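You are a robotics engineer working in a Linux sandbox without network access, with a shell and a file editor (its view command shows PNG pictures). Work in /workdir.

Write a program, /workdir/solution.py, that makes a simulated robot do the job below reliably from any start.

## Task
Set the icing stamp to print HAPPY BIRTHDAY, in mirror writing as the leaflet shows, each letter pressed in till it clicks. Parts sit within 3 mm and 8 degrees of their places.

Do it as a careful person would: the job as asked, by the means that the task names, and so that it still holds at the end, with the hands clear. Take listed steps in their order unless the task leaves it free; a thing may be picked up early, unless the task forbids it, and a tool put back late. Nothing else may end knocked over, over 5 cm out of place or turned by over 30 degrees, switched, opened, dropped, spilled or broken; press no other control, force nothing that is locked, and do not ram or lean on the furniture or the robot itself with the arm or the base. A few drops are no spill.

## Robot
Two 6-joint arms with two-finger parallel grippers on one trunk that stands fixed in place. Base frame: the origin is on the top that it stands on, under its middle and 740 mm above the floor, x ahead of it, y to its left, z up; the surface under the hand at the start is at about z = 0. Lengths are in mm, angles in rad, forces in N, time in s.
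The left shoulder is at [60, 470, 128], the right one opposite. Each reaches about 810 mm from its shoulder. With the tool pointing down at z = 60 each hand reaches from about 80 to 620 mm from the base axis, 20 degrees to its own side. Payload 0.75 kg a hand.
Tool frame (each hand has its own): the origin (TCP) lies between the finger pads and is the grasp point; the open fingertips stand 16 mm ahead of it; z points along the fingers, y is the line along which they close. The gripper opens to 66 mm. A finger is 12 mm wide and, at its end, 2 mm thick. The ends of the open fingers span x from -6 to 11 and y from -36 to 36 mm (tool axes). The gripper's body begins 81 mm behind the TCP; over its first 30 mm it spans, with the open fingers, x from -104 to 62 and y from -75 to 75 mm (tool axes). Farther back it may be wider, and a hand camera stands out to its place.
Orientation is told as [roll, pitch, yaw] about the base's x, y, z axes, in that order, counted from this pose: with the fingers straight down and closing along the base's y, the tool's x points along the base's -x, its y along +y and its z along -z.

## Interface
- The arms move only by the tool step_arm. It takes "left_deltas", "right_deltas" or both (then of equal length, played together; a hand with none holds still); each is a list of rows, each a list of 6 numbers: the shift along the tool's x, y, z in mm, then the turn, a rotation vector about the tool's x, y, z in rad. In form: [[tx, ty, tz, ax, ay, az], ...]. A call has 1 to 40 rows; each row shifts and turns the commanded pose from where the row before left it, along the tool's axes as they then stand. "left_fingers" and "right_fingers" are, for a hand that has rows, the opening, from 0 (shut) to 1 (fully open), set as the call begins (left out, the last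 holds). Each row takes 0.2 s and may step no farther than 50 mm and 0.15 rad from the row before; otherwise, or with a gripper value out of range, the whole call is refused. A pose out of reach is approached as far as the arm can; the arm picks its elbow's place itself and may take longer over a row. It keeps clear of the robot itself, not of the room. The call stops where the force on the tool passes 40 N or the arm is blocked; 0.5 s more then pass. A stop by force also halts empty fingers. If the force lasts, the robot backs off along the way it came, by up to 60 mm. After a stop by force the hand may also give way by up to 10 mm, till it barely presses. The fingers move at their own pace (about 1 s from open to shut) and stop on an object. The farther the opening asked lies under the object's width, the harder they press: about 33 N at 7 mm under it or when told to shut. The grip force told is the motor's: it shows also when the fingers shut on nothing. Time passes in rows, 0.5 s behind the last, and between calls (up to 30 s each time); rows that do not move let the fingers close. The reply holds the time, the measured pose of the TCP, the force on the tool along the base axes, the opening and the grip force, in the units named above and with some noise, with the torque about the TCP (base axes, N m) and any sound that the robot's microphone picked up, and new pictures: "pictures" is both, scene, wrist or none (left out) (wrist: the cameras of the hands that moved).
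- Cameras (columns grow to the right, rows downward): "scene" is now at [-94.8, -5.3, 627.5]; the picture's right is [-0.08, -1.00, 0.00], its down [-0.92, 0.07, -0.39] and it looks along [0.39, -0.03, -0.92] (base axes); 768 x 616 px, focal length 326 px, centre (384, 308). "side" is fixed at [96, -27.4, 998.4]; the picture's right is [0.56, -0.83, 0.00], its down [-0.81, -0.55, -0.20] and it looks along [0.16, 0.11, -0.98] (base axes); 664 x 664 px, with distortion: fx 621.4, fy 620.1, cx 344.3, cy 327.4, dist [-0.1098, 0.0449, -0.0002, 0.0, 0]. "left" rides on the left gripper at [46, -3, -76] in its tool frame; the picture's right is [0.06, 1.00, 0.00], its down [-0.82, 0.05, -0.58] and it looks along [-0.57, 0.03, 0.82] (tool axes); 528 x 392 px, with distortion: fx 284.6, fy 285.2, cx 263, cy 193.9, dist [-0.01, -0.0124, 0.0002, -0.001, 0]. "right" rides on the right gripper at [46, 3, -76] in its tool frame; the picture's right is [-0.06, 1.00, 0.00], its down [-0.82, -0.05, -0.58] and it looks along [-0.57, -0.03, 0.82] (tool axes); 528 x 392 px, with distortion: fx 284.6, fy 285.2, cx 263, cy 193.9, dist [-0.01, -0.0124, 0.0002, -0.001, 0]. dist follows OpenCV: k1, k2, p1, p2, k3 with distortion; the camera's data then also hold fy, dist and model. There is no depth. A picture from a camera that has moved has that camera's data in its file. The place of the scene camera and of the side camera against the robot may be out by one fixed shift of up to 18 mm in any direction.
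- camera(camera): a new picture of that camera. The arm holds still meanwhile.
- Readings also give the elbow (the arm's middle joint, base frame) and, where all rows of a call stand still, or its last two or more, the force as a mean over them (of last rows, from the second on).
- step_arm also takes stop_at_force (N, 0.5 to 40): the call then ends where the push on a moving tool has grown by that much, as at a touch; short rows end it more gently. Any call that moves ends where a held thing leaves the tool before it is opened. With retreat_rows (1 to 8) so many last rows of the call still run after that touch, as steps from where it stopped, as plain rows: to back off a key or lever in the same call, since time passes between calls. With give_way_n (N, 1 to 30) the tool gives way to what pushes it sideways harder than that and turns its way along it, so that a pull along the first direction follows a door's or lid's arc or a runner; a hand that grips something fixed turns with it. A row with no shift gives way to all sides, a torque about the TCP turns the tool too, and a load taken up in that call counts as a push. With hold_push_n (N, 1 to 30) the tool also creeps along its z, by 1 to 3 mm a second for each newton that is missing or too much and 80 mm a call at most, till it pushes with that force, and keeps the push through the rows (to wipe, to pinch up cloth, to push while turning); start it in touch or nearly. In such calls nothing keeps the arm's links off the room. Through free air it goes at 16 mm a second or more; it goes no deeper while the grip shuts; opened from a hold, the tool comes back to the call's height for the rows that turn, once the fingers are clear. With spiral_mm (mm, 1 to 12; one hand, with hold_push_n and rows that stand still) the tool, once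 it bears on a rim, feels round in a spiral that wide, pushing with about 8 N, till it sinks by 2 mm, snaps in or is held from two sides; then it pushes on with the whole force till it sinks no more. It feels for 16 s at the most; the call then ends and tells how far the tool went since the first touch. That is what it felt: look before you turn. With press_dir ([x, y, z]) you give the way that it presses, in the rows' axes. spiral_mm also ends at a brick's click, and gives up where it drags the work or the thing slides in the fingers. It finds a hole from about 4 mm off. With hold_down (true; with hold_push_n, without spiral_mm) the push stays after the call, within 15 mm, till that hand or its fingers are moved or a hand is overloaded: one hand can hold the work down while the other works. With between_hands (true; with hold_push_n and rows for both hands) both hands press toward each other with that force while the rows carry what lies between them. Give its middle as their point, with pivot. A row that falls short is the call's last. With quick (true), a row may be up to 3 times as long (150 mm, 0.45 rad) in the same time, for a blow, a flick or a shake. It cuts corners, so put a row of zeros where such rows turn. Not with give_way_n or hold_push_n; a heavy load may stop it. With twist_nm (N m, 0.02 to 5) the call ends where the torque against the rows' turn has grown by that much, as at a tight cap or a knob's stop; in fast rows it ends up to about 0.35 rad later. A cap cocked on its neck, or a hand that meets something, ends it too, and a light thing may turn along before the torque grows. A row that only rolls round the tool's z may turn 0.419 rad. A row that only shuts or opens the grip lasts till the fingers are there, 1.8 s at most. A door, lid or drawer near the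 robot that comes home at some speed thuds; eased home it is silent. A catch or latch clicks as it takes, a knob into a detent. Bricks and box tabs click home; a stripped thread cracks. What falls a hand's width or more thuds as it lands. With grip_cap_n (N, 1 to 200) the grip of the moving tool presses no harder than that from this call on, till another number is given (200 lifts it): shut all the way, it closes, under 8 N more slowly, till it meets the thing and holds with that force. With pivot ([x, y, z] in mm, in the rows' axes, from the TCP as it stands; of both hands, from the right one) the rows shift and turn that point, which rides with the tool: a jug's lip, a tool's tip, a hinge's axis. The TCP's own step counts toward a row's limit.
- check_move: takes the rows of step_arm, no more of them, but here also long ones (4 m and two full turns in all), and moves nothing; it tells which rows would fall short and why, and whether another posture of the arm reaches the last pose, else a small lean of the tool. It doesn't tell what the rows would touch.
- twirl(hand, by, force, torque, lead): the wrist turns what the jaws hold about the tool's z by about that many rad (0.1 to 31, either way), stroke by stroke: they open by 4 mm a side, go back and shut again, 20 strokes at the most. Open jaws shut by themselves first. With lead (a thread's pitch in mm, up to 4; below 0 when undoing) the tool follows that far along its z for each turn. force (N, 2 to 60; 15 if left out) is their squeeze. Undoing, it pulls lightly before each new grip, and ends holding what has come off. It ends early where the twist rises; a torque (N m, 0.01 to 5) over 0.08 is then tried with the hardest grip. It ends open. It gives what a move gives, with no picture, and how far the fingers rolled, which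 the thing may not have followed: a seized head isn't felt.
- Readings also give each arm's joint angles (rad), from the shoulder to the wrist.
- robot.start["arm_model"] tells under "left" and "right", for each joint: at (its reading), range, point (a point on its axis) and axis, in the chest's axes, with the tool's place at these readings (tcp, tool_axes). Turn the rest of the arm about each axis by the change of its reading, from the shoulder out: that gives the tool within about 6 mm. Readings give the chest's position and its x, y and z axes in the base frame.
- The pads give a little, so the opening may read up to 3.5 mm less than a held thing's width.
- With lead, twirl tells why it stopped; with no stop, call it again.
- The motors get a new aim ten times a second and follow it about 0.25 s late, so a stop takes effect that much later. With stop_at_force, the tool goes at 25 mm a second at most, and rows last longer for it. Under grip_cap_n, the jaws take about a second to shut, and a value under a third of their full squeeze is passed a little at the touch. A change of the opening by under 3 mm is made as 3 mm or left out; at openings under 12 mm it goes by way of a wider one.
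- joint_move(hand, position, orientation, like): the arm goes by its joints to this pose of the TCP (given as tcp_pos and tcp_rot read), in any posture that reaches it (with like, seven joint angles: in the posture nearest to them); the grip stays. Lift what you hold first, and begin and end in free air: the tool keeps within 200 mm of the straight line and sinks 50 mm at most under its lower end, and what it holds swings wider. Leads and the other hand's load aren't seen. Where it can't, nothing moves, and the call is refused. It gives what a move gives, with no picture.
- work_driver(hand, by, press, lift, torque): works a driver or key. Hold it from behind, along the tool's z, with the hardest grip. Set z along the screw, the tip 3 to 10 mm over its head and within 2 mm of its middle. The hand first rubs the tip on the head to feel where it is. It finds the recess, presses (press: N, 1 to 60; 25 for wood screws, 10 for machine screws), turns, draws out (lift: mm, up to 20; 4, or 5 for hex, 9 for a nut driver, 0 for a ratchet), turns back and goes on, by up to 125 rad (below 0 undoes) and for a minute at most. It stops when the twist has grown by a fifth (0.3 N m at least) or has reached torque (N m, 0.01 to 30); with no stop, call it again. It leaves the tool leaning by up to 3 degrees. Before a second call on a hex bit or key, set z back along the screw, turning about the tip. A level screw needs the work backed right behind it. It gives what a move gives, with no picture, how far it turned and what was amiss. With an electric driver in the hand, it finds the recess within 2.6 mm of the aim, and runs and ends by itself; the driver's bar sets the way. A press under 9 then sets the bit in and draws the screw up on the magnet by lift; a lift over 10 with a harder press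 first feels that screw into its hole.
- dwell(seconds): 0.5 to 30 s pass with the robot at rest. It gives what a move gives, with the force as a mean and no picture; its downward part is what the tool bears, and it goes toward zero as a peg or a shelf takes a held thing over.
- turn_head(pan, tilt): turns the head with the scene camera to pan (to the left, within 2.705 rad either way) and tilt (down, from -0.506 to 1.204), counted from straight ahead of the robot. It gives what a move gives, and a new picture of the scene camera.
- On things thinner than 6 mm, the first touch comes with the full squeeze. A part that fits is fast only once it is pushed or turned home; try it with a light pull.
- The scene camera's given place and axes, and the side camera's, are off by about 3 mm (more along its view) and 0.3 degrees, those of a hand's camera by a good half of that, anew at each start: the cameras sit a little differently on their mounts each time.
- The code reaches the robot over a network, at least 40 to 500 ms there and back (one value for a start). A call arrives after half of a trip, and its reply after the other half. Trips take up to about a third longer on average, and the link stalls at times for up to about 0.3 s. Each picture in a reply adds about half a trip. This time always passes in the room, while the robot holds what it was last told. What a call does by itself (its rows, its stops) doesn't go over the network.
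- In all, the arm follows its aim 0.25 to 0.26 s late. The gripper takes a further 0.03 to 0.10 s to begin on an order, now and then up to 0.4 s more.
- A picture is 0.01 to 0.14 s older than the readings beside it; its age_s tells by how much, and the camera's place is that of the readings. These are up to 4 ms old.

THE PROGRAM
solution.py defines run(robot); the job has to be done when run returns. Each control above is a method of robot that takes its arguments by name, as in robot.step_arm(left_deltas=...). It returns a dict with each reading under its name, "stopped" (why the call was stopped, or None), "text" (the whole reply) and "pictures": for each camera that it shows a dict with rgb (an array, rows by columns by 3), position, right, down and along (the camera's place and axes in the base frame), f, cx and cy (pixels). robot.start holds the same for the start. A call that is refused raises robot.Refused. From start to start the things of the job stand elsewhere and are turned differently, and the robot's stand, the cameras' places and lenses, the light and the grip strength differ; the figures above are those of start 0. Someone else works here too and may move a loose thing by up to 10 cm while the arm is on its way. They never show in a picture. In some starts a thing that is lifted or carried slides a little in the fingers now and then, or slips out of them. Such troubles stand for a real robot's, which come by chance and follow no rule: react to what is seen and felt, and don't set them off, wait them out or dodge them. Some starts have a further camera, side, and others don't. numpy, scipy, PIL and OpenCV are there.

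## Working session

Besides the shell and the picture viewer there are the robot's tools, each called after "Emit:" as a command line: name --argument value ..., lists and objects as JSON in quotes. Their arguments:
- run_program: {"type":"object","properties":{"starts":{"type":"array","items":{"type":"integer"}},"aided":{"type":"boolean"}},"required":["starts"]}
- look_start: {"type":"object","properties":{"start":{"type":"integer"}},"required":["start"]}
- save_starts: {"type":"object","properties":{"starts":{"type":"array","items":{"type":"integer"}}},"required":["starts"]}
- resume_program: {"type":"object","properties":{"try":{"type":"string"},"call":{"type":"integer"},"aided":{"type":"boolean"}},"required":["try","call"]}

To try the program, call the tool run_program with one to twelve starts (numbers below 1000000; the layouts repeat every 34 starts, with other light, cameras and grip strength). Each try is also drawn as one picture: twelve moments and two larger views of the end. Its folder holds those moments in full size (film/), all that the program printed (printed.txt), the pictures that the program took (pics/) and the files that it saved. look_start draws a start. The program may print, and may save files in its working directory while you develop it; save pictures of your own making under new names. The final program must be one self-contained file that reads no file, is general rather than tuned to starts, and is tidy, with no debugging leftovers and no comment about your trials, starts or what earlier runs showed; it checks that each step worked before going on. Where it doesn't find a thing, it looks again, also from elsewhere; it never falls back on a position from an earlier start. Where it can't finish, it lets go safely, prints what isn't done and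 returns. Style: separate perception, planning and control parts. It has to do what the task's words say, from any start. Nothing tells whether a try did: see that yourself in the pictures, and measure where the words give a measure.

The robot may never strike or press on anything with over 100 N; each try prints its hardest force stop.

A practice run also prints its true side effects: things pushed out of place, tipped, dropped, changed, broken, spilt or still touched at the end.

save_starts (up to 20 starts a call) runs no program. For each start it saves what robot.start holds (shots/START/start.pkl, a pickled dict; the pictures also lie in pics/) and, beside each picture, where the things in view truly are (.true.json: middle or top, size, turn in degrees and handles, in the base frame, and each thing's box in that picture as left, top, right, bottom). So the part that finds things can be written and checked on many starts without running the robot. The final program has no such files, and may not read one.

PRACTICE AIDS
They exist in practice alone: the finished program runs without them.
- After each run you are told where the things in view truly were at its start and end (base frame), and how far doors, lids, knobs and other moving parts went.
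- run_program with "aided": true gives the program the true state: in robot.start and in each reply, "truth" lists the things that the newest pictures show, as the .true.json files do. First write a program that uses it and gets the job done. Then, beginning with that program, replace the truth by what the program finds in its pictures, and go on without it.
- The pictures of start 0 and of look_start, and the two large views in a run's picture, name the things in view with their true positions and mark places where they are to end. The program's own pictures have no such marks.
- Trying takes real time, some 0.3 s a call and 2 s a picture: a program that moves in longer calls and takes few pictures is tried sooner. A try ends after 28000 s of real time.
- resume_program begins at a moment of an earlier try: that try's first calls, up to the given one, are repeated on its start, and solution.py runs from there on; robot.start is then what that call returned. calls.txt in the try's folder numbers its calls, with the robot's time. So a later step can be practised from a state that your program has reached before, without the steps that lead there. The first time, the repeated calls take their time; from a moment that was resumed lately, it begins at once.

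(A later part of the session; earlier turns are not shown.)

```bash
cd /workdir && cat src/g_job.py
```

```text
class Job:
    """The job from start to end; each step checks its outcome and raises Setback if it is amiss."""
    GAZES = ((0.4, 1.05), (0.0, 1.0), (0.8, 1.05), (0.4, 0.8))
    DEPTH = RIM - FLOOR
    PRESSES = ((24.0, 6.0), (31.0, 4.0))
    MOST_SETBACKS, MOST_STOPS = 60, 8

    def __init__(self, robot):
        self.robot = robot
        self.arms = {side: Arm(robot, side) for side in ("left", "right")}
        self.workplace = Workplace()
        self.tactics = Tactics({side: arm.planner for side, arm in self.arms.items()}, self.workplace, self.can_reach)
        self.scene_shift = np.zeros(3)
        self.ready = False
        self.parked = set()
        self.current = self.held = None
        self.searches = 0
        self.faults = {}

    # ---- The arms take turns
    def park(self, side):
        if side not in self.parked:
            self.arms[side].withdraw(self.workplace.room())
            self.parked.add(side)

    def use(self, side):
        """An arm, with the other one out of its way."""
        self.park("right" if side == "left" else "left")
        self.parked.discard(side)
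        return self.arms[side]

    def can_reach(self, side, pose, room, play):
        """Whether an arm can come down on a pose, with some play round it."""
        self.park("right" if side == "left" else "left")
        onward = [shifted(pose, play * way) for way in (X, Y, -X, -Y, -Z)]
        return self.arms[side].way_to(backed(pose, Tactics.HOVER), room, onward) is not None

    def look_from(self, viewpoints):
        """The arm and its view from the first of some viewpoints that can be reached, or None."""
        for side, pose in islice(viewpoints, 16):
            with suppress(NoPath):
                arm = self.use(side)
                arm.go(pose, self.workplace.room())
                return arm, arm.look()
        return None

    # ---- Getting ready
    def glances(self, gazes):
        """Views of the table from the head, past the parked arms."""
        for side in ("right", "left"):
            self.park(side)
        for pan, tilt in gazes:
            picture = self.robot.turn_head(pan=pan, tilt=tilt)["pictures"]["scene"]
            yield View(picture, shifted(stated_camera_pose(picture), self.scene_shift))

    def overview(self):
        """A view from the head and the stamp's pose in it; the leaflet's size tells the camera's true height."""
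        for view in self.glances(self.GAZES):
            leaflet = find_leaflet(view, (-20, 340), 12)
            if leaflet is not None:
                self.scene_shift[2] -= leaflet[2, 3]
                view.pose = shifted(view.pose, -leaflet[2, 3] * Z)
                self.workplace.leaflet = laid_flat(leaflet)
            stamp = find_stamp(view, self.workplace.seated)
            if stamp is not None and self.workplace.leaflet is not None:
                return view, stamp
        raise Setback("the stamp and its leaflet are not to be seen")

    def find_neighbour(self):
        for view in self.glances(((-0.2, 1.0), (0.1, 1.0), (-0.6, 0.9))):
            leaflet = find_leaflet(view, (-560, -340), 0.5)
            if leaflet is not None:
                return laid_flat(leaflet)
        raise Setback("the other kit's leaflet is not to be seen")

    def study_stamp(self, side, count):
        """Gathers a hand's pictures of the stamp for its calibration."""
        arm, shots = self.arms[side], []
        arm.set_fingers(FULL_OPENING)
        for pose in self.tactics.stamp_viewpoints(side, count):
            if look := self.look_from([(side, pose)]):
                shots.append((look[1].picture, arm.angles))
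        arm.set_fingers(USUAL_OPENING)
        return Calibration(arm.linkage, arm.stated_mount, shots)

    def prepare(self):
        """Ties both arms and the scene camera to the stamp, which has to lie still meanwhile."""
        workplace = self.workplace
        before = workplace.stamp = self.overview()[1]
        workplace.neighbour = self.find_neighbour()
        calibrations = {"left": self.study_stamp("left", 10), "right": self.study_stamp("right", 6)}
        view, after = self.overview()
        if not self.same_place(before, after, 2):
            raise Setback("the stamp has been moved")
        stamp = solve_calibrations(list(calibrations.values()), after)
        if stamp is None:
            raise Setback("the hands' pictures of the stamp do not agree")
        for side, calibration in calibrations.items():
            self.arms[side].calibration = calibration
        shift = stamp[:3, 3] - after[:3, 3]
        self.scene_shift += shift
        view.pose = shifted(view.pose, shift)
        workplace.leaflet, workplace.neighbour = shifted(workplace.leaflet, shift), shifted(workplace.neighbour, shift)
        workplace.stamp, workplace.doubt, self.ready = stamp, 2.0, True
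        workplace.note_tiles(view)

    @staticmethod
    def same_place(stamp, other, play):
        return abs(difference(stamp, other) * [0, 0, STAMP_HALF[0], 1, 1, 0]).max() < play

    # ---- Looking for things
    def survey(self):
        """Catches up with whatever has been moved."""
        view, stamp = self.overview()
        if not self.same_place(stamp, self.workplace.stamp, 4):
            self.workplace.stamp = stamp
        self.workplace.note_tiles(view)

    def search(self):
        """Looks for further tiles, each time in another way; gives False once all ways are used up."""
        self.searches += 1
        if self.searches == 1:
            self.survey()
        elif self.searches == 2:
            self.workplace.blanks.clear()
            for view in self.glances(self.GAZES):
                self.workplace.note_tiles(view)
        elif self.searches == 3:
            for spot in self.tactics.sweep():
                if look := self.look_from(self.tactics.viewpoints(spot, 0, away=150)):
                    self.workplace.note_tiles(look[1], close=True)
        elif self.searches == 4:
            self.workplace.tiles = [Tile(tile.spot, tile.level) for tile in self.workplace.tiles]
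        return self.searches <= 4

    def looks_at(self, tile, count):
        """Close views of a tile, each from another side."""
        for _ in range(count):
            look = self.look_from(self.tactics.viewpoints(tile.spot, tile.level, tile.viewpoints[-3:]))
            if look is None:
                return
            tile.viewpoints.append(look[0].pose)
            yield self.workplace.without_seated(look[1])

    def inspect(self, tile):
        """Finds a tile's pose and the side of its letter; reads the letter if it is on top."""
        find = find_fallen_tile if tile.level else find_resting_tile
        body, evidence = None, np.zeros(4)
        for count, view in enumerate(self.looks_at(tile, 4), 1):
            fit = find(view, tile.spot) if body is None else fit_tile(view, body, RESTING, 8)
            if fit is None and body is None and count == 2:
                break
            if fit is None:
                continue
            body, tile.spot = fit.pose, fit.pose[:2, 3]
            if self.workplace.twin_of(tile):
                return self.workplace.tiles.remove(tile)
            if tile.level:
                return tile.put(body)
            evidence += letter_evidence(view, letter_sides(body))
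            second, first = np.sort(evidence)[-2:]
            if count == 4 or (first > second + 3 and (first > 1 or count == 3)):
                pose = letter_sides(body)[evidence.argmax()]
                if not is_upright(pose):
                    return tile.put(levelled(pose))
                if self.read(tile, view, pose):
                    return None
        if body is None:
            self.workplace.tiles.remove(tile)
            self.workplace.blanks.append(tile.spot)
        raise Setback(f"no tile is to be made out at {tile.spot.round()}")

    @staticmethod
    def read(tile, view, pose):
        reading = read_letter(view, pose)
        if reading is not None:
            tile.letter = reading[0]
            tile.put(levelled(reading[1]))
        return reading is not None

    # ---- Handling tiles
    def take(self, tile, grip):
        """Takes a tile and lifts it clear."""
        arm = self.use(grip.side)
        arm.opening = grip.opening
        arm.go(backed(tile.pose @ grip.hold, Tactics.HOVER), self.workplace.room())
        fit = fit_tile(self.workplace.without_seated(arm.look()), tile.pose, RESTING, 12)
        if fit is None:
            raise Setback("a tile is not where it was")
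        tile.put(fit.pose if tile.level else levelled(fit.pose))
        goal = shifted(tile.pose, np.clip(fit.pose[2, 3] - tile.pose[2, 3], -2.5, 2.5) * Z) @ grip.hold
        arm.settle(backed(goal, 20), 1.5)
        arm.settle(goal, 1.5, tries=2)
        arm.set_fingers(0)
        width = arm.width
        if not (arm.laden if tile.level else grip.fits(width)):
            arm.set_fingers(grip.opening)
            raise Setback(f"the fingers shut to {width:.0f} mm")
        self.held = tile, grip
        arm.travel(line(arm.pose, backed(goal, Tactics.HOVER)))
        return arm

    def put_down(self, place):
        tile, grip = self.held
        arm, goal = self.use(grip.side), place @ grip.hold
        arm.go(backed(goal, Tactics.HOVER), self.workplace.room(tile))
        arm.settle(backed(goal, 12), 2.0, tries=2)
        arm.settle(goal, 2.0, tries=1)
        if not arm.laden:
            raise Setback("a tile has slipped from the fingers")
        arm.set_fingers(grip.opening)
        self.held = None
        tile.put(levelled(place))
        if tile.level or not grip.is_square:
            tile.forget()
        tile.level = 0.0
        arm.travel(line(arm.pose, backed(goal, Tactics.HOVER)))

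    def carry(self, tile, move):
        """Takes a tile and puts it down as planned; if that stands it up, reads its letter."""
        arm = self.take(tile, move.grip)
        self.put_down(move.place)
        if tile.pose is not None and is_upright(tile.pose):
            view = arm.look()
            fit = fit_tile(view, tile.pose, RESTING, 8)
            if fit is None or not self.read(tile, view, fit.pose):
                tile.forget()

    def fetch(self, index):
        """A tile that stands ready for a socket and the grip for it, or None if no tile is left to try."""
        while tile := self.workplace.candidate(TEXT[index]):
            self.current = tile
            if tile.pose is None:
                self.inspect(tile)
                continue
            grip = self.tactics.setting_grip(tile, index) if tile.letter else None
            if grip is not None:
                return tile, grip
            move = self.tactics.move(tile, index if tile.letter else None)
            tile.moves += 1
            if move is None:
                tile.setbacks += 3
            else:
                tile.setbacks += tile.moves > 4
                self.carry(tile, move)
        self.current = None
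        return None

    # ---- Setting tiles
    def sight_stamp(self, view):
        stamp = fit_stamp_nearby(view, self.workplace.stamp, self.workplace.seated)
        if stamp is None:
            raise Setback("the stamp is not where it was")
        self.workplace.stamp = laid_flat(stamp)
        return stamp

    def sight_socket(self, arm, hold, index):
        """One look that tells how the tile sits in the fingers and where the stamp is."""
        view = arm.look()
        tile = fit_tile(view, arm.pose @ inverse(hold), [1.5 * DEG, 6 * DEG, 1.5 * DEG, 3, 0.5, 2], 4, arm.pose[:3, :3])
        if tile is None:
            raise Setback("the tile is not to be seen in the fingers")
        if shows_other_letter(view, tile.pose, TEXT[index]):
            raise Setback("the tile in the fingers is not the right one, or not the right way round")
        return inverse(tile.pose) @ arm.pose, self.sight_stamp(view.without(apply(tile.pose, corners(*tile_box(1.5)))))

    def line_up(self, arm, hold, index):
        """Brings the held tile just over its socket; returns its hold and the tool's pose once it is seated."""
        for lift, play, tries in ((self.DEPTH + 8, 1.5, 6), (self.DEPTH + 3, 0.7, 8)):
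            hold, stamp = self.sight_socket(arm, hold, index)
            if apply(hold, TIP)[2] + TILE_HALF[2] < self.DEPTH + 1 or hold[2, 2] > -0.8:
                raise Setback("the tile has slid too far in the fingers")
            arm.settle(stamp @ socket_pose(index, lift) @ hold, play, tries=tries)
        return hold, stamp @ socket_pose(index) @ hold

    def push_home(self, arm, hold, seat):
        """Lowers a lined-up tile and presses it; tells whether it clicked."""
        clicks = arm.clicks
        with suppress(Setback):
            for lift in (self.DEPTH + 0.5, self.DEPTH - 2, 0):
                arm.advance(shifted(seat, lift * Z))
            for force, most in self.PRESSES:
                if arm.clicks == clicks and arm.pose[2, 3] - seat[2, 3] < most:
                    arm.press(apply(inverse(hold), -TILE_HALF * Z), force)
        return arm.clicks > clicks

    def insert(self, tile, grip, index):
        workplace, hold = self.workplace, grip.hold
        arm = self.take(tile, grip)
        arm.go(workplace.stamp @ socket_pose(index, self.DEPTH + 26) @ hold, workplace.room(tile))
        for _ in range(5):
            hold, seat = self.line_up(arm, hold, index)
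            if self.push_home(arm, hold, seat):
                break
            arm.rise(25)
        else:
            raise Setback("the tile does not go into its socket")
        self.current = self.held = None
        workplace.tiles.remove(tile)
        workplace.seated.append(index)
        arm.set_fingers(USUAL_OPENING)
        arm.rise(35)
        view = arm.look()
        if shows_other_letter(view, self.sight_stamp(view) @ socket_pose(index), TEXT[index]):
            self.faults[index] = "does not read right"

    def set_letter(self, index):
        while (fetched := self.fetch(index)) is None:
            if not self.search():
                self.faults[index] = "has no tile that could be found and taken"
                return
        self.insert(*fetched, index)
        self.searches = 0

    # ---- The whole job
    def let_go(self):
        """Puts a tile that is still in the fingers on a free spot."""
        if self.held is None:
            return
        tile, grip = self.held
        arm = self.arms[grip.side]
        arm.set_fingers(0)
        if arm.laden:
            move = self.tactics.placing(tile, grip, 0.0, None)
            self.put_down(shifted(tile.pose, Z) if move is None else move.place)
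        self.held = None

    def recover(self):
        """After a setback: looks the table over, frees the hands and doubts the tile that was being handled."""
        tile = self.current
        self.survey()
        self.let_go()
        if tile is not None:
            tile.setbacks += 1
            tile.forget()
        self.current = None

    def carry_on(self):
        if self.ready:
            self.recover()
        else:
            self.prepare()
        for index in range(len(TEXT)):
            if index not in self.workplace.seated and index not in self.faults:
                self.set_letter(index)

    def attempt(self, step, *arguments):
        """Runs a step and tells whether it went through."""
        try:
            step(*arguments)
        except (Setback, self.robot.Refused, ValueError, cv2.error) as trouble:
            print(f"Setback: {trouble}.")
            return False
        return True

    def work(self):
        for _ in range(self.MOST_SETBACKS):
            if self.attempt(self.carry_on) or sum(arm.stops for arm in self.arms.values()) >= self.MOST_STOPS:
                break
        self.attempt(self.let_go)
        for side in ("right", "left"):
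            self.attempt(self.park, side)
        self.report()

    def report(self):
        faults = {index: "is not set" for index in range(len(TEXT)) if index not in self.workplace.seated} | self.faults
        for index in sorted(faults):
            print(f"Not done: letter {index + 1}, {TEXT[index]}, {faults[index]}.")
        if not faults:
            print("Done: every letter of HAPPY BIRTHDAY has clicked into its socket.")


def run(robot):
    Job(robot).work()
```

```bash
cd /workdir && cat src/a_head.py src/c_calib.py src/f_arm.py
```

```text
"""Sets an icing stamp to print HAPPY BIRTHDAY.

Loose letter tiles are found in the pictures, stood upright, read, and pressed
into their sockets in the order of the leaflet. The file has four parts:
geometry and models, perception, planning, control.
"""
import re
from contextlib import suppress
from dataclasses import dataclass, field
from functools import cached_property
from itertools import islice, product

import cv2
import numpy as np
from scipy.optimize import least_squares
from scipy.spatial.transform import Rotation

# =============================================================================
# Geometry and models (mm, rad; a pose is a 4 x 4 matrix)
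# =============================================================================
X, Y, Z = np.eye(3)
DEG = np.pi / 180


def frame(rotation=np.eye(3), origin=(0, 0, 0)):
    pose = np.eye(4)
    pose[:3, :3], pose[:3, 3] = rotation, origin
    return pose


def inverse(pose):
    return frame(pose[:3, :3].T, -pose[:3, 3] @ pose[:3, :3])


def apply(pose, points):
    return np.asarray(points) @ pose[:3, :3].T + pose[:3, 3]


def shifted(pose, shift):
    return frame(pose[:3, :3], pose[:3, 3] + shift)


def rot_x(angle):
    c, s = np.cos(angle), np.sin(angle)
    return np.array([[1, 0, 0], [0, c, -s], [0, s, c]])


def rot_y(angle):
    c, s = np.cos(angle), np.sin(angle)
    return np.array([[c, 0, s], [0, 1, 0], [-s, 0, c]])


def rot_z(angle):
    c, s = np.cos(angle), np.sin(angle)
    return np.array([[c, -s, 0], [s, c, 0], [0, 0, 1]])


def from_rotvec(vector):
    return cv2.Rodrigues(np.array(vector, float))[0]


def to_rotvec(rotation):
    return Rotation.from_matrix(rotation).as_rotvec()


def difference(pose, reference):
    """Turn and shift that take `reference` to `pose`, along the outer axes."""
    return np.r_[to_rotvec(pose[:3, :3] @ reference[:3, :3].T), pose[:3, 3] - reference[:3, 3]]


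def distance(a, b):
    return float(np.linalg.norm(a[:3, 3] - b[:3, 3]))


def unlikeness(a, b):
    """One measure for the shift and the turn between two tool poses."""
    return float(np.linalg.norm(difference(a, b) * [150, 150, 150, 1, 1, 1]))


def heading(vector):
    return float(np.arctan2(vector[1], vector[0]))


def wrap(angle):
    return (angle + np.pi) % (2 * np.pi) - np.pi


def unit(vectors):
    return vectors / (np.linalg.norm(vectors, axis=-1, keepdims=True) + 1e-9)


# The stamp's frame lies on the table under its middle, y toward the short row.
# Seen from above, the text runs from +x to -x: mirror writing.
ROWS = (("HAPPY", 24.0), ("BIRTHDAY", -24.0))
TEXT = "".join(word for word, _ in ROWS)
SOCKETS = np.array([[((len(word) - 1) / 2 - i) * 23.0, y] for word, y in ROWS for i in range(len(word))])
MOUTH = np.array([9.4, 11.4])
RIM = 33.0
FLOOR = 26.0
STAMP_HALF = np.array([102.0, 46.0])
PLATE_HALF = np.array([98.0, 42.0])
PLATE_THICKNESS = 2.0
WALL = 2.0

# A tile's frame lies in the middle of its body, the letter on +z, its head toward +y.
TILE_HALF = np.array([8.0, 10.0, 10.0])
TILE_ROUND = 0.35
LETTER_HALF = np.array([6.3, 8.6])
LETTER_HEIGHT = 2.4
STROKE_RADIUS = 1.25
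BOWL = [(-3.8, 7.3), (0.5, 7.3), (3.5, 6.1), (5, 3.1), (3.5, 0.1), (0.5, -1.1), (-3.8, -1.1)]
STEM = [(-3.8, -7.3), (-3.8, 7.3)]
FONT = {
    "A": [[(-5.2, -7.3), (0, 7.3), (5.2, -7.3)], [(-3.4, -2.5), (3.4, -2.5)]],
    "B": [STEM, [(-3.8, 7.3), (1, 7.3), (3.4, 6.3), (4.3, 3.8), (3.4, 1.3), (1, 0.3), (-3.8, 0.3)],
          [(1, 0.3), (4, -0.9), (5, -3.5), (4, -6.2), (1, -7.3), (-3.8, -7.3)]],
    "D": [STEM, [(-3.8, 7.3), (-0.2, 7.3), (3.2, 5.8), (5, 1.8), (5, -1.8), (3.2, -5.8), (-0.2, -7.3), (-3.8, -7.3)]],
    "E": [[(4.5, 7.3), (-3.8, 7.3), (-3.8, -7.3), (4.5, -7.3)], [(-3.8, 0), (3, 0)]],
    "H": [[(-4.4, -7.3), (-4.4, 7.3)], [(4.4, -7.3), (4.4, 7.3)], [(-4.4, 0), (4.4, 0)]],
    "I": [[(0, -7.3), (0, 7.3)], [(-2.6, 7.3), (2.6, 7.3)], [(-2.6, -7.3), (2.6, -7.3)]],
    "L": [[(-3.8, 7.3), (-3.8, -7.3), (4.5, -7.3)]],
    "P": [STEM, BOWL],
    "R": [STEM, BOWL, [(0.3, -1.1), (5, -7.3)]],
    "T": [[(0, -7.3), (0, 7.3)], [(-5.2, 7.3), (5.2, 7.3)]],
    "V": [[(-5.2, 7.3), (0, -7.3), (5.2, 7.3)]],
    "Y": [[(-5.2, 7.3), (0, 0), (5.2, 7.3)], [(0, 0), (0, -7.3)]],
}
REVERSIBLE = "HI"
HALF_TURN = frame(rot_z(np.pi))

# A leaflet's frame lies on the table in the middle of its foot; it leans back toward +x.
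LEAFLET_HALF_WIDTH, LEAFLET_LENGTH, LEAFLET_LEAN = 211.2, 301.6, 30 * DEG

# Tool frame: the middle of the fingers' ends, and the outline of an open finger.
TIP = np.array([4.0, 0.0, 16.0])
TIP_HALF_WIDTH = 5.1
FULL_OPENING, USUAL_OPENING = 66.0, 34.0
FINGER_OUTLINE = np.array([[12.1, 40.3, 0], [9.1, 32.9, 16], [-1.1, 32.8, 16], [-8.2, 35.0, 0]])
TOOL_DOWN = np.diag([-1.0, 1.0, -1.0])


class Linkage:
    """Closed-form kinematics of one arm: waist, shoulder, elbow, forearm roll, wrist pitch, wrist roll."""
    UPPER_ARM, CRANK = float(np.hypot(59.55, 300)), float(np.arctan2(59.55, 300))
    FOREARM, HAND = 300.0, 199.8
    FLANGE = np.array([[0.0, 0, 1], [0, 1, 0], [-1, 0, 0]])
    REACH = 597.0
    LOW = np.array([-2.2, -0.8, 0.3, -2.0, 0.25, -2.93])
    HIGH = np.array([2.2, 1.12, 2.95, 2.0, 2.11, 2.93])
    STIFFNESS = np.array([43.0, 265.0, 227.0, 10.0, 37.0, 10.4]) * 1e3

    def __init__(self, side):
        self.shoulder = np.array([60.0, 470.0 if side == "left" else -470.0, 128.0])

    def chain(self, angles):
        """The elbow's and the wrist's places and the tool's pose."""
        waist = rot_z(angles[0])
        elbow = self.shoulder + waist @ rot_y(angles[1] + self.CRANK) @ Z * self.UPPER_ARM
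        forearm = waist @ rot_y(angles[1] + angles[2] - np.pi / 2)
        wrist = elbow + forearm[:, 0] * self.FOREARM
        rotation = forearm @ rot_x(angles[3]) @ rot_y(angles[4]) @ rot_x(angles[5]) @ self.FLANGE
        return elbow, wrist, frame(rotation, wrist + rotation[:, 2] * self.HAND)

    def tool(self, angles):
        return self.chain(angles)[2]

    def crank(self, angles):
        """The corner of the upper arm, which stands out behind the elbow."""
        return self.shoulder + rot_z(angles[0]) @ rot_y(angles[1]) @ Z * 300

    def wrist_from_shoulder(self, pose):
        return pose[:3, 3] - pose[:3, 2] * self.HAND - self.shoulder

    def solve(self, pose):
        """Joint angles for a tool pose, with the elbow up; limits are not heeded."""
        wrist = self.wrist_from_shoulder(pose)
        a, b, span = self.UPPER_ARM, self.FOREARM, np.linalg.norm(wrist)
        at_shoulder = np.arccos(np.clip((a * a + span * span - b * b) / (2 * a * span), -1, 1))
        at_elbow = np.arccos(np.clip((a * a + b * b - span * span) / (2 * a * b), -1, 1))
        waist = heading(wrist)
        shoulder = np.arctan2(np.hypot(*wrist[:2]), wrist[2]) - at_shoulder - self.CRANK
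        elbow = np.pi - at_elbow + self.CRANK
        m = (rot_z(waist) @ rot_y(shoulder + elbow - np.pi / 2)).T @ pose[:3, :3] @ self.FLANGE.T
        return np.array([waist, shoulder, elbow, np.arctan2(m[1, 0], -m[2, 0]),
                         np.arccos(np.clip(m[0, 0], -1, 1)), np.arctan2(m[0, 1], m[0, 2])])

    def reaches(self, pose, slack=0.0):
        """Whether a pose lies well inside the arm's reach and its joints' limits."""
        if np.linalg.norm(self.wrist_from_shoulder(pose)) > self.REACH + 1e-3:
            return False
        angles = self.solve(pose)
        return bool((angles > self.LOW - slack).all() and (angles < self.HIGH + slack).all())

    def give(self, angles, point, force):
        """How far the joints' commands must lead for a point of the tool to push with a force."""
        places = np.array([apply(self.tool(angles + turn), point) for turn in 1e-4 * np.eye(6)])
        return (places - apply(self.tool(angles), point)) / 1e-4 @ force / self.STIFFNESS

    def drawn_in(self, pose):
        """A pose, moved level toward the shoulder as far as it is out of reach."""
        wrist = self.wrist_from_shoulder(pose)
        excess = np.hypot(*wrist[:2]) - np.sqrt(max(self.REACH ** 2 - wrist[2] ** 2, 0))
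        return shifted(pose, -max(excess, 0) * unit(wrist * [1, 1, 0]))


def socket_pose(index, lift=0.0):
    """The pose of a tile in its socket, or `lift` higher, in the stamp's frame."""
    return frame(origin=(*SOCKETS[index], FLOOR + TILE_HALF[2] + lift))


def corners(low, high):
    return np.array(list(product(*zip(low, high))), float)


def tile_box(margin=0.0):
    """The lowest and the highest corner of a tile with its letter."""
    return -TILE_HALF - margin, TILE_HALF + LETTER_HEIGHT * Z + margin


def leaflet_corners(margin=0.0):
    side, low, high = LEAFLET_HALF_WIDTH + margin, -margin, LEAFLET_LENGTH + margin
    return np.array([[0, side, low], [0, side, high], [0, -side, high], [0, -side, low]]) @ rot_y(LEAFLET_LEAN).T


def rest_height(rotation):
    """Height of a tile's middle over the surface that it rests on."""
    return float(abs(rotation[2]) @ TILE_HALF + (LETTER_HEIGHT if rotation[2, 2] < -0.9 else 0))


def levelled(pose, level=0.0):
    """A tile's pose once it has come to rest on the face that is nearest to the bottom."""
    axis = abs(pose[2, :3]).argmax()
    up = pose[:3, axis] * np.sign(pose[2, axis])
    rotation = from_rotvec(unit(np.cross(up, Z)) * np.arccos(min(up[2], 1))) @ pose[:3, :3]
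    return frame(rotation, (*pose[:2, 3], level + rest_height(rotation)))


def laid_flat(pose):
    return frame(rot_z(heading(pose[:3, 0])), (*pose[:2, 3], 0))


def is_upright(pose):
    return pose[2, 2] > 0.8


def hand_points(opening):
    """Points on the gripper's surface in the tool frame: the fingers' and the body's."""
    rises = [0, 4, 8, 12, 16, 23, 30, 38, 46, 56, 66, 77]
    known = [0, 16, 46, 56, 88]
    fingers = []
    for rise in rises:
        back, front = np.interp(rise, known, [-1.1, -8.2, -21, -26, -26]), np.interp(rise, known, [9.1, 12.1, 25, 30, 30])
        inner, outer = np.interp(rise, known, [0, 1, 3, 4, 4]), np.interp(rise, known, [2, 8, 21, 23, 24])
        for x, y, side in product(np.linspace(back, front, 3), (inner, outer), (-1, 1)):
            fingers.append([x, side * (opening / 2 + y), TIP[2] - rise])
    rail = product((-20, 20), np.linspace(-75, 75, 13), (-72, -97))
    camera = product((33, 46, 62), (-12, 0, 12), (-70, -92))
    outline = [(-35, -84), (-50, -84), (-66, -85), (-82, -86), (-100, -87), (-105, -100), (-110, -113), (-100, -140)]
    bracket = [(x, y, z) for x, z in outline for y in np.linspace(-29, 29, 5)]
    return np.array(fingers), np.array([*rail, *camera, *bracket], float)

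# ---- The arms' own errors ---------------------------------------------------
class Calibration:
    """Where an arm's camera sits and the constant errors of its joint readings, learnt from pictures of the stamp."""
    JOINT_SPREAD = np.array([1.0, 0.7, 1.0, 3.0, 2.0, 4.0]) * DEG
    PICTURE_SPREAD = np.array([0.7 * DEG, 0.7 * DEG, 0.25 * DEG, 0.5, 0.5, 0.7])

    def __init__(self, linkage, stated_mount, shots=()):
        self.linkage, self.shots = linkage, shots
        self.mount = find_mount([picture for picture, _ in shots], stated_mount) if shots else stated_mount
        self.offsets = np.zeros(6)
        self.sights = []

    def tool(self, angles):
        return self.linkage.tool(angles + self.offsets)

    def view(self, picture, angles):
        return View(picture, self.tool(angles) @ self.mount)

    def sight(self, stamp):
        """Finds the stamp in each shot, as seen from the tool."""
        self.sights = []
        for picture, angles in self.shots:
            fit = fit_stamp_roughly_seen(self.view(picture, angles), stamp)
            if fit is not None:
                seen = inverse(self.tool(angles)) @ fit.pose @ frame(origin=RIM * Z)
                covariance = fit.covariance + np.diag(self.PICTURE_SPREAD ** 2)
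                self.sights.append((angles, seen, np.linalg.inv(np.linalg.cholesky(covariance))))

    def misses(self, offsets, stamp):
        """How far some offsets and a pose of the stamp are from what is known, in standard deviations."""
        rims = stamp @ frame(origin=RIM * Z)
        misses = [weight @ difference(self.linkage.tool(angles + offsets) @ seen, rims) for angles, seen, weight in self.sights]
        return np.concatenate([*misses, offsets / self.JOINT_SPREAD])


def solve_calibrations(calibrations, stamp):
    """Sets the arms' offsets so that all their sights agree; gives the stamp's pose, or None if they do not."""
    def placed(change):
        return frame(rot_z(change[2]) @ stamp[:3, :3], stamp[:3, 3] + [*change[:2], 0])

    def residuals(unknown):
        misses = [each.misses(offsets, placed(unknown)) for each, offsets in zip(calibrations, unknown[3:].reshape(-1, 6))]
        return np.concatenate([*misses, unknown[:3] / [9, 9, 0.4 * DEG]])

    unknown = np.zeros(3 + 6 * len(calibrations))
    for _ in range(2):
        for each in calibrations:
            each.sight(placed(unknown))
        scales = [3, 3] + [0.01] * (len(unknown) - 2)
        unknown = least_squares(residuals, unknown, loss="soft_l1", f_scale=2, x_scale=scales).x
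        for each, offsets in zip(calibrations, unknown[3:].reshape(-1, 6)):
            each.offsets = offsets
    seen = all(2 * len(each.sights) >= len(each.shots) for each in calibrations)
    return placed(unknown) if seen and np.percentile(abs(residuals(unknown)), 80) < 3 else None


# =============================================================================
# Control
# =============================================================================
class Setback(Exception):
    """A step did not go as planned."""


class NoPath(Setback):
    """An arm was not moved, for want of a clear path."""


def rows_through(poses):
    """The steps from each pose to the next, as the robot takes them."""
    steps = [inverse(a) @ b for a, b in zip(poses, poses[1:])]
    return [[float(value) for value in (*step[:3, 3], *to_rotvec(step[:3, :3]))] for step in steps]


class Arm:
    """Moves one arm to true poses, making up for the errors of its readings and the friction of its joints."""
    FRICTION = np.array([5.5, 8.0, 6.0, 2.0, 1.5, 5.0]) * 1e-3
    SMALLEST_TURN = np.array([1.0, 1.0, 1.5, 7.0, 7.0, 7.0]) * 1e-3
    MOST_SAG = 0.06

    def __init__(self, robot, side):
        self.robot, self.side = robot, side
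        self.linkage = Linkage(side)
        self.planner = Planner(self.linkage)
        self.opening = FULL_OPENING
        self.clicks = self.stops = 0
        self.read(robot.start)
        self.command = self.reading
        self.sag, self.friction = np.zeros(6), self.FRICTION.copy()
        self.stated_mount = inverse(self.reading) @ stated_camera_pose(robot.start["pictures"][side])
        self.calibration = Calibration(self.linkage, self.stated_mount)
        self.trail = line(self.linkage.drawn_in(shifted(self.reading, 120 * Z)), self.reading, 15.0)

    # ---- Readings
    def read(self, reply):
        rotation = Rotation.from_euler("xyz", reply[f"{self.side}_tcp_rot"]).as_matrix() @ TOOL_DOWN
        self.reading = frame(rotation, reply[f"{self.side}_tcp_pos"])
        self.angles = self.linkage.solve(self.reading)
        self.width = float(reply[f"{self.side}_width"])
        self.force = np.array(reply[f"{self.side}_contact_force"], float)
        self.clicks += any(line.startswith("heard") and ("snap" in line or "click" in line)
                           for line in reply.get("text", "").splitlines())
        self.reply = reply

    @property
    def laden(self):
        return self.opening == 0 and self.width > 10

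    @property
    def pose(self):
        return self.calibration.tool(self.angles)

    @property
    def lag(self):
        """How far each joint's command lies ahead of the joint."""
        return self.linkage.solve(self.command) - self.angles

    def look(self):
        self.send([self.command], pictures="wrist")
        return self.calibration.view(self.reply["pictures"][self.side], self.angles)

    # ---- Commands
    def send(self, commands, **options):
        """Plays commanded poses; the pictures come with the last call."""
        poses = [self.command]
        for command in commands:
            poses += line(poses[-1], command, 48.0, 0.145)
        rows = rows_through(poses)
        pictures = {"pictures": options.pop("pictures")} if "pictures" in options else {}
        options[f"{self.side}_fingers"] = self.opening / FULL_OPENING
        for first in range(0, len(rows), 40):
            options[f"{self.side}_deltas"] = rows[first:first + 40]
            self.read(self.robot.step_arm(**options, **(pictures if first + 40 >= len(rows) else {})))
            self.command = poses[min(first + 40, len(rows))]
            if self.reply["stopped"]:
                self.command, self.stops = self.reading, self.stops + 1
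                raise Setback(f"the {self.side} arm was stopped: {self.reply['stopped']}")
            if re.search("out of reach|short by", self.reply["text"]):
                self.command = self.linkage.tool(self.angles + self.sag)
                raise Setback(f"the {self.side} arm fell short")

    def aim(self, pose):
        """The joint readings at which the tool truly has a pose."""
        return self.linkage.solve(pose) - self.calibration.offsets

    def commands_for(self, path):
        return [self.linkage.tool(self.aim(pose) + self.sag) for pose in path]

    def travel(self, path):
        """Runs along a path, to within the play of the joints."""
        self.send(self.commands_for(path + path[-1:]))
        if unlikeness(self.pose, path[-1]) > 45:
            raise Setback(f"the {self.side} arm has not arrived")
        self.sag = np.clip(self.sag, self.lag - self.friction, self.lag + self.friction).clip(-self.MOST_SAG, self.MOST_SAG)

    def fine_aim(self, goal):
        """Like `aim`, but wrist joints that are nearly right stay, and the large joints make up for them."""
        aim = self.aim(goal)
        aim[3:] = np.where(abs(aim - self.angles) > self.SMALLEST_TURN, aim, self.angles)[3:]
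        tip = apply(self.calibration.tool(aim), TIP)
        effects = [(apply(self.calibration.tool(aim + turn), TIP) - tip) / 1e-4 for turn in 1e-4 * np.eye(6)[:3]]
        aim[:3] += np.linalg.solve(np.transpose(effects), apply(goal, TIP) - tip)
        return aim

    def advance(self, goal, boost=0.0, **options):
        """A short move in which each joint's command leads it by its sag and friction."""
        before, lag, aim = self.angles, self.lag, self.fine_aim(goal)
        ways = np.sign(aim - before) * (abs(aim - before) > self.SMALLEST_TURN)
        lead = self.sag + ways * (self.friction + boost)
        count = len(line(self.pose, goal, 7.0, 0.04))
        commands = [self.linkage.tool(np.where(ways != 0, angles + lead, before + lag))
                    for angles in np.linspace(before, aim, count + 1)[1:]]
        self.send(commands + commands[-1:], **options)
        return ways, (self.angles - before) * ways > 1e-3

    def settle(self, goal, shift=1.0, turn=DEG, tries=6):
        """Moves to a nearby pose in free air and corrects till it is there, learning how the joints lag."""
        boost = np.zeros(6)
        for count in range(tries):
            miss = difference(self.pose @ frame(origin=TIP), goal @ frame(origin=TIP))
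            if np.linalg.norm(miss[3:] * [1, 1, 0.6]) < shift and np.linalg.norm(miss[:3]) < turn:
                break
            ways, moved = self.advance(goal, boost)
            surprise = (self.lag - self.sag - ways * self.friction) * moved
            self.sag = np.clip(self.sag + surprise * (0.4 if count else 0.7), -self.MOST_SAG, self.MOST_SAG)
            self.friction = np.clip(self.friction + 0.15 * bool(count) * ways * surprise, 0, 2.5 * self.FRICTION)
            boost = (boost + 2e-3) * ((ways != 0) & ~moved)
        if unlikeness(self.pose, goal) > 12:
            raise Setback(f"the {self.side} arm has not arrived")

    def press(self, point, force):
        """Pushes straight down with a point of the tool for a moment, then eases off."""
        start = self.linkage.solve(self.command)
        pushing = self.angles + self.sag + self.linkage.give(self.angles, point, -force * Z)
        self.send([self.linkage.tool(start + part * (pushing - start)) for part in (0.3, 0.6, 0.8, 1, 1, 1)])
        self.send([self.linkage.tool(start + part * (pushing - start)) for part in (0.5, 0, 0)])

    def rise(self, height):
        self.travel(line(self.pose, self.linkage.drawn_in(shifted(self.pose, height * Z)), 12.0))

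    def set_fingers(self, opening):
        self.opening = opening
        self.send([self.command] * 5)

    # ---- Longer ways
    def first_shortfall(self, path):
        """The first pose of a path that the robot would not reach, for a joint's end or its own body; or None."""
        try:
            reply = self.robot.check_move(**{f"{self.side}_deltas": rows_through([self.command, *self.commands_for(path)])})
        except self.robot.Refused:
            return 0
        short = re.search(r"fall short: row (\d+)", reply["text"])
        return short and int(short[1]) - 1

    def way_to(self, goal, room, onward=()):
        """A clear path to a pose that the robot would follow, and on through `onward`; or None."""
        for path in self.planner.routes(self.pose, goal, self.opening, room, self.laden):
            marks = path[::-(1 + len(path) // (40 - len(onward)))][::-1]
            short = self.first_shortfall([*marks, *onward])
            if short is None:
                return path
            if short >= len(marks) - 1:
                break
        return None

    def go(self, goal, room):
        path = self.way_to(goal, room)
        if path is None:
            raise NoPath(f"the {self.side} arm has no clear path")
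        try:
            self.travel(path)
        finally:
            passed = path[:1 + np.argmin([unlikeness(pose, self.pose) for pose in path])]
            self.trail = (self.trail + passed)[-48:]

    def withdraw(self, room):
        """Goes to the parking pose, after retracing its way as far as it takes to find a path."""
        while self.trail:
            with suppress(NoPath):
                return self.go(self.planner.parking, room)
            self.trail, back = self.trail[:-4], self.trail[:-5:-1]
            self.travel(back)
        return self.go(self.planner.parking, room)
```

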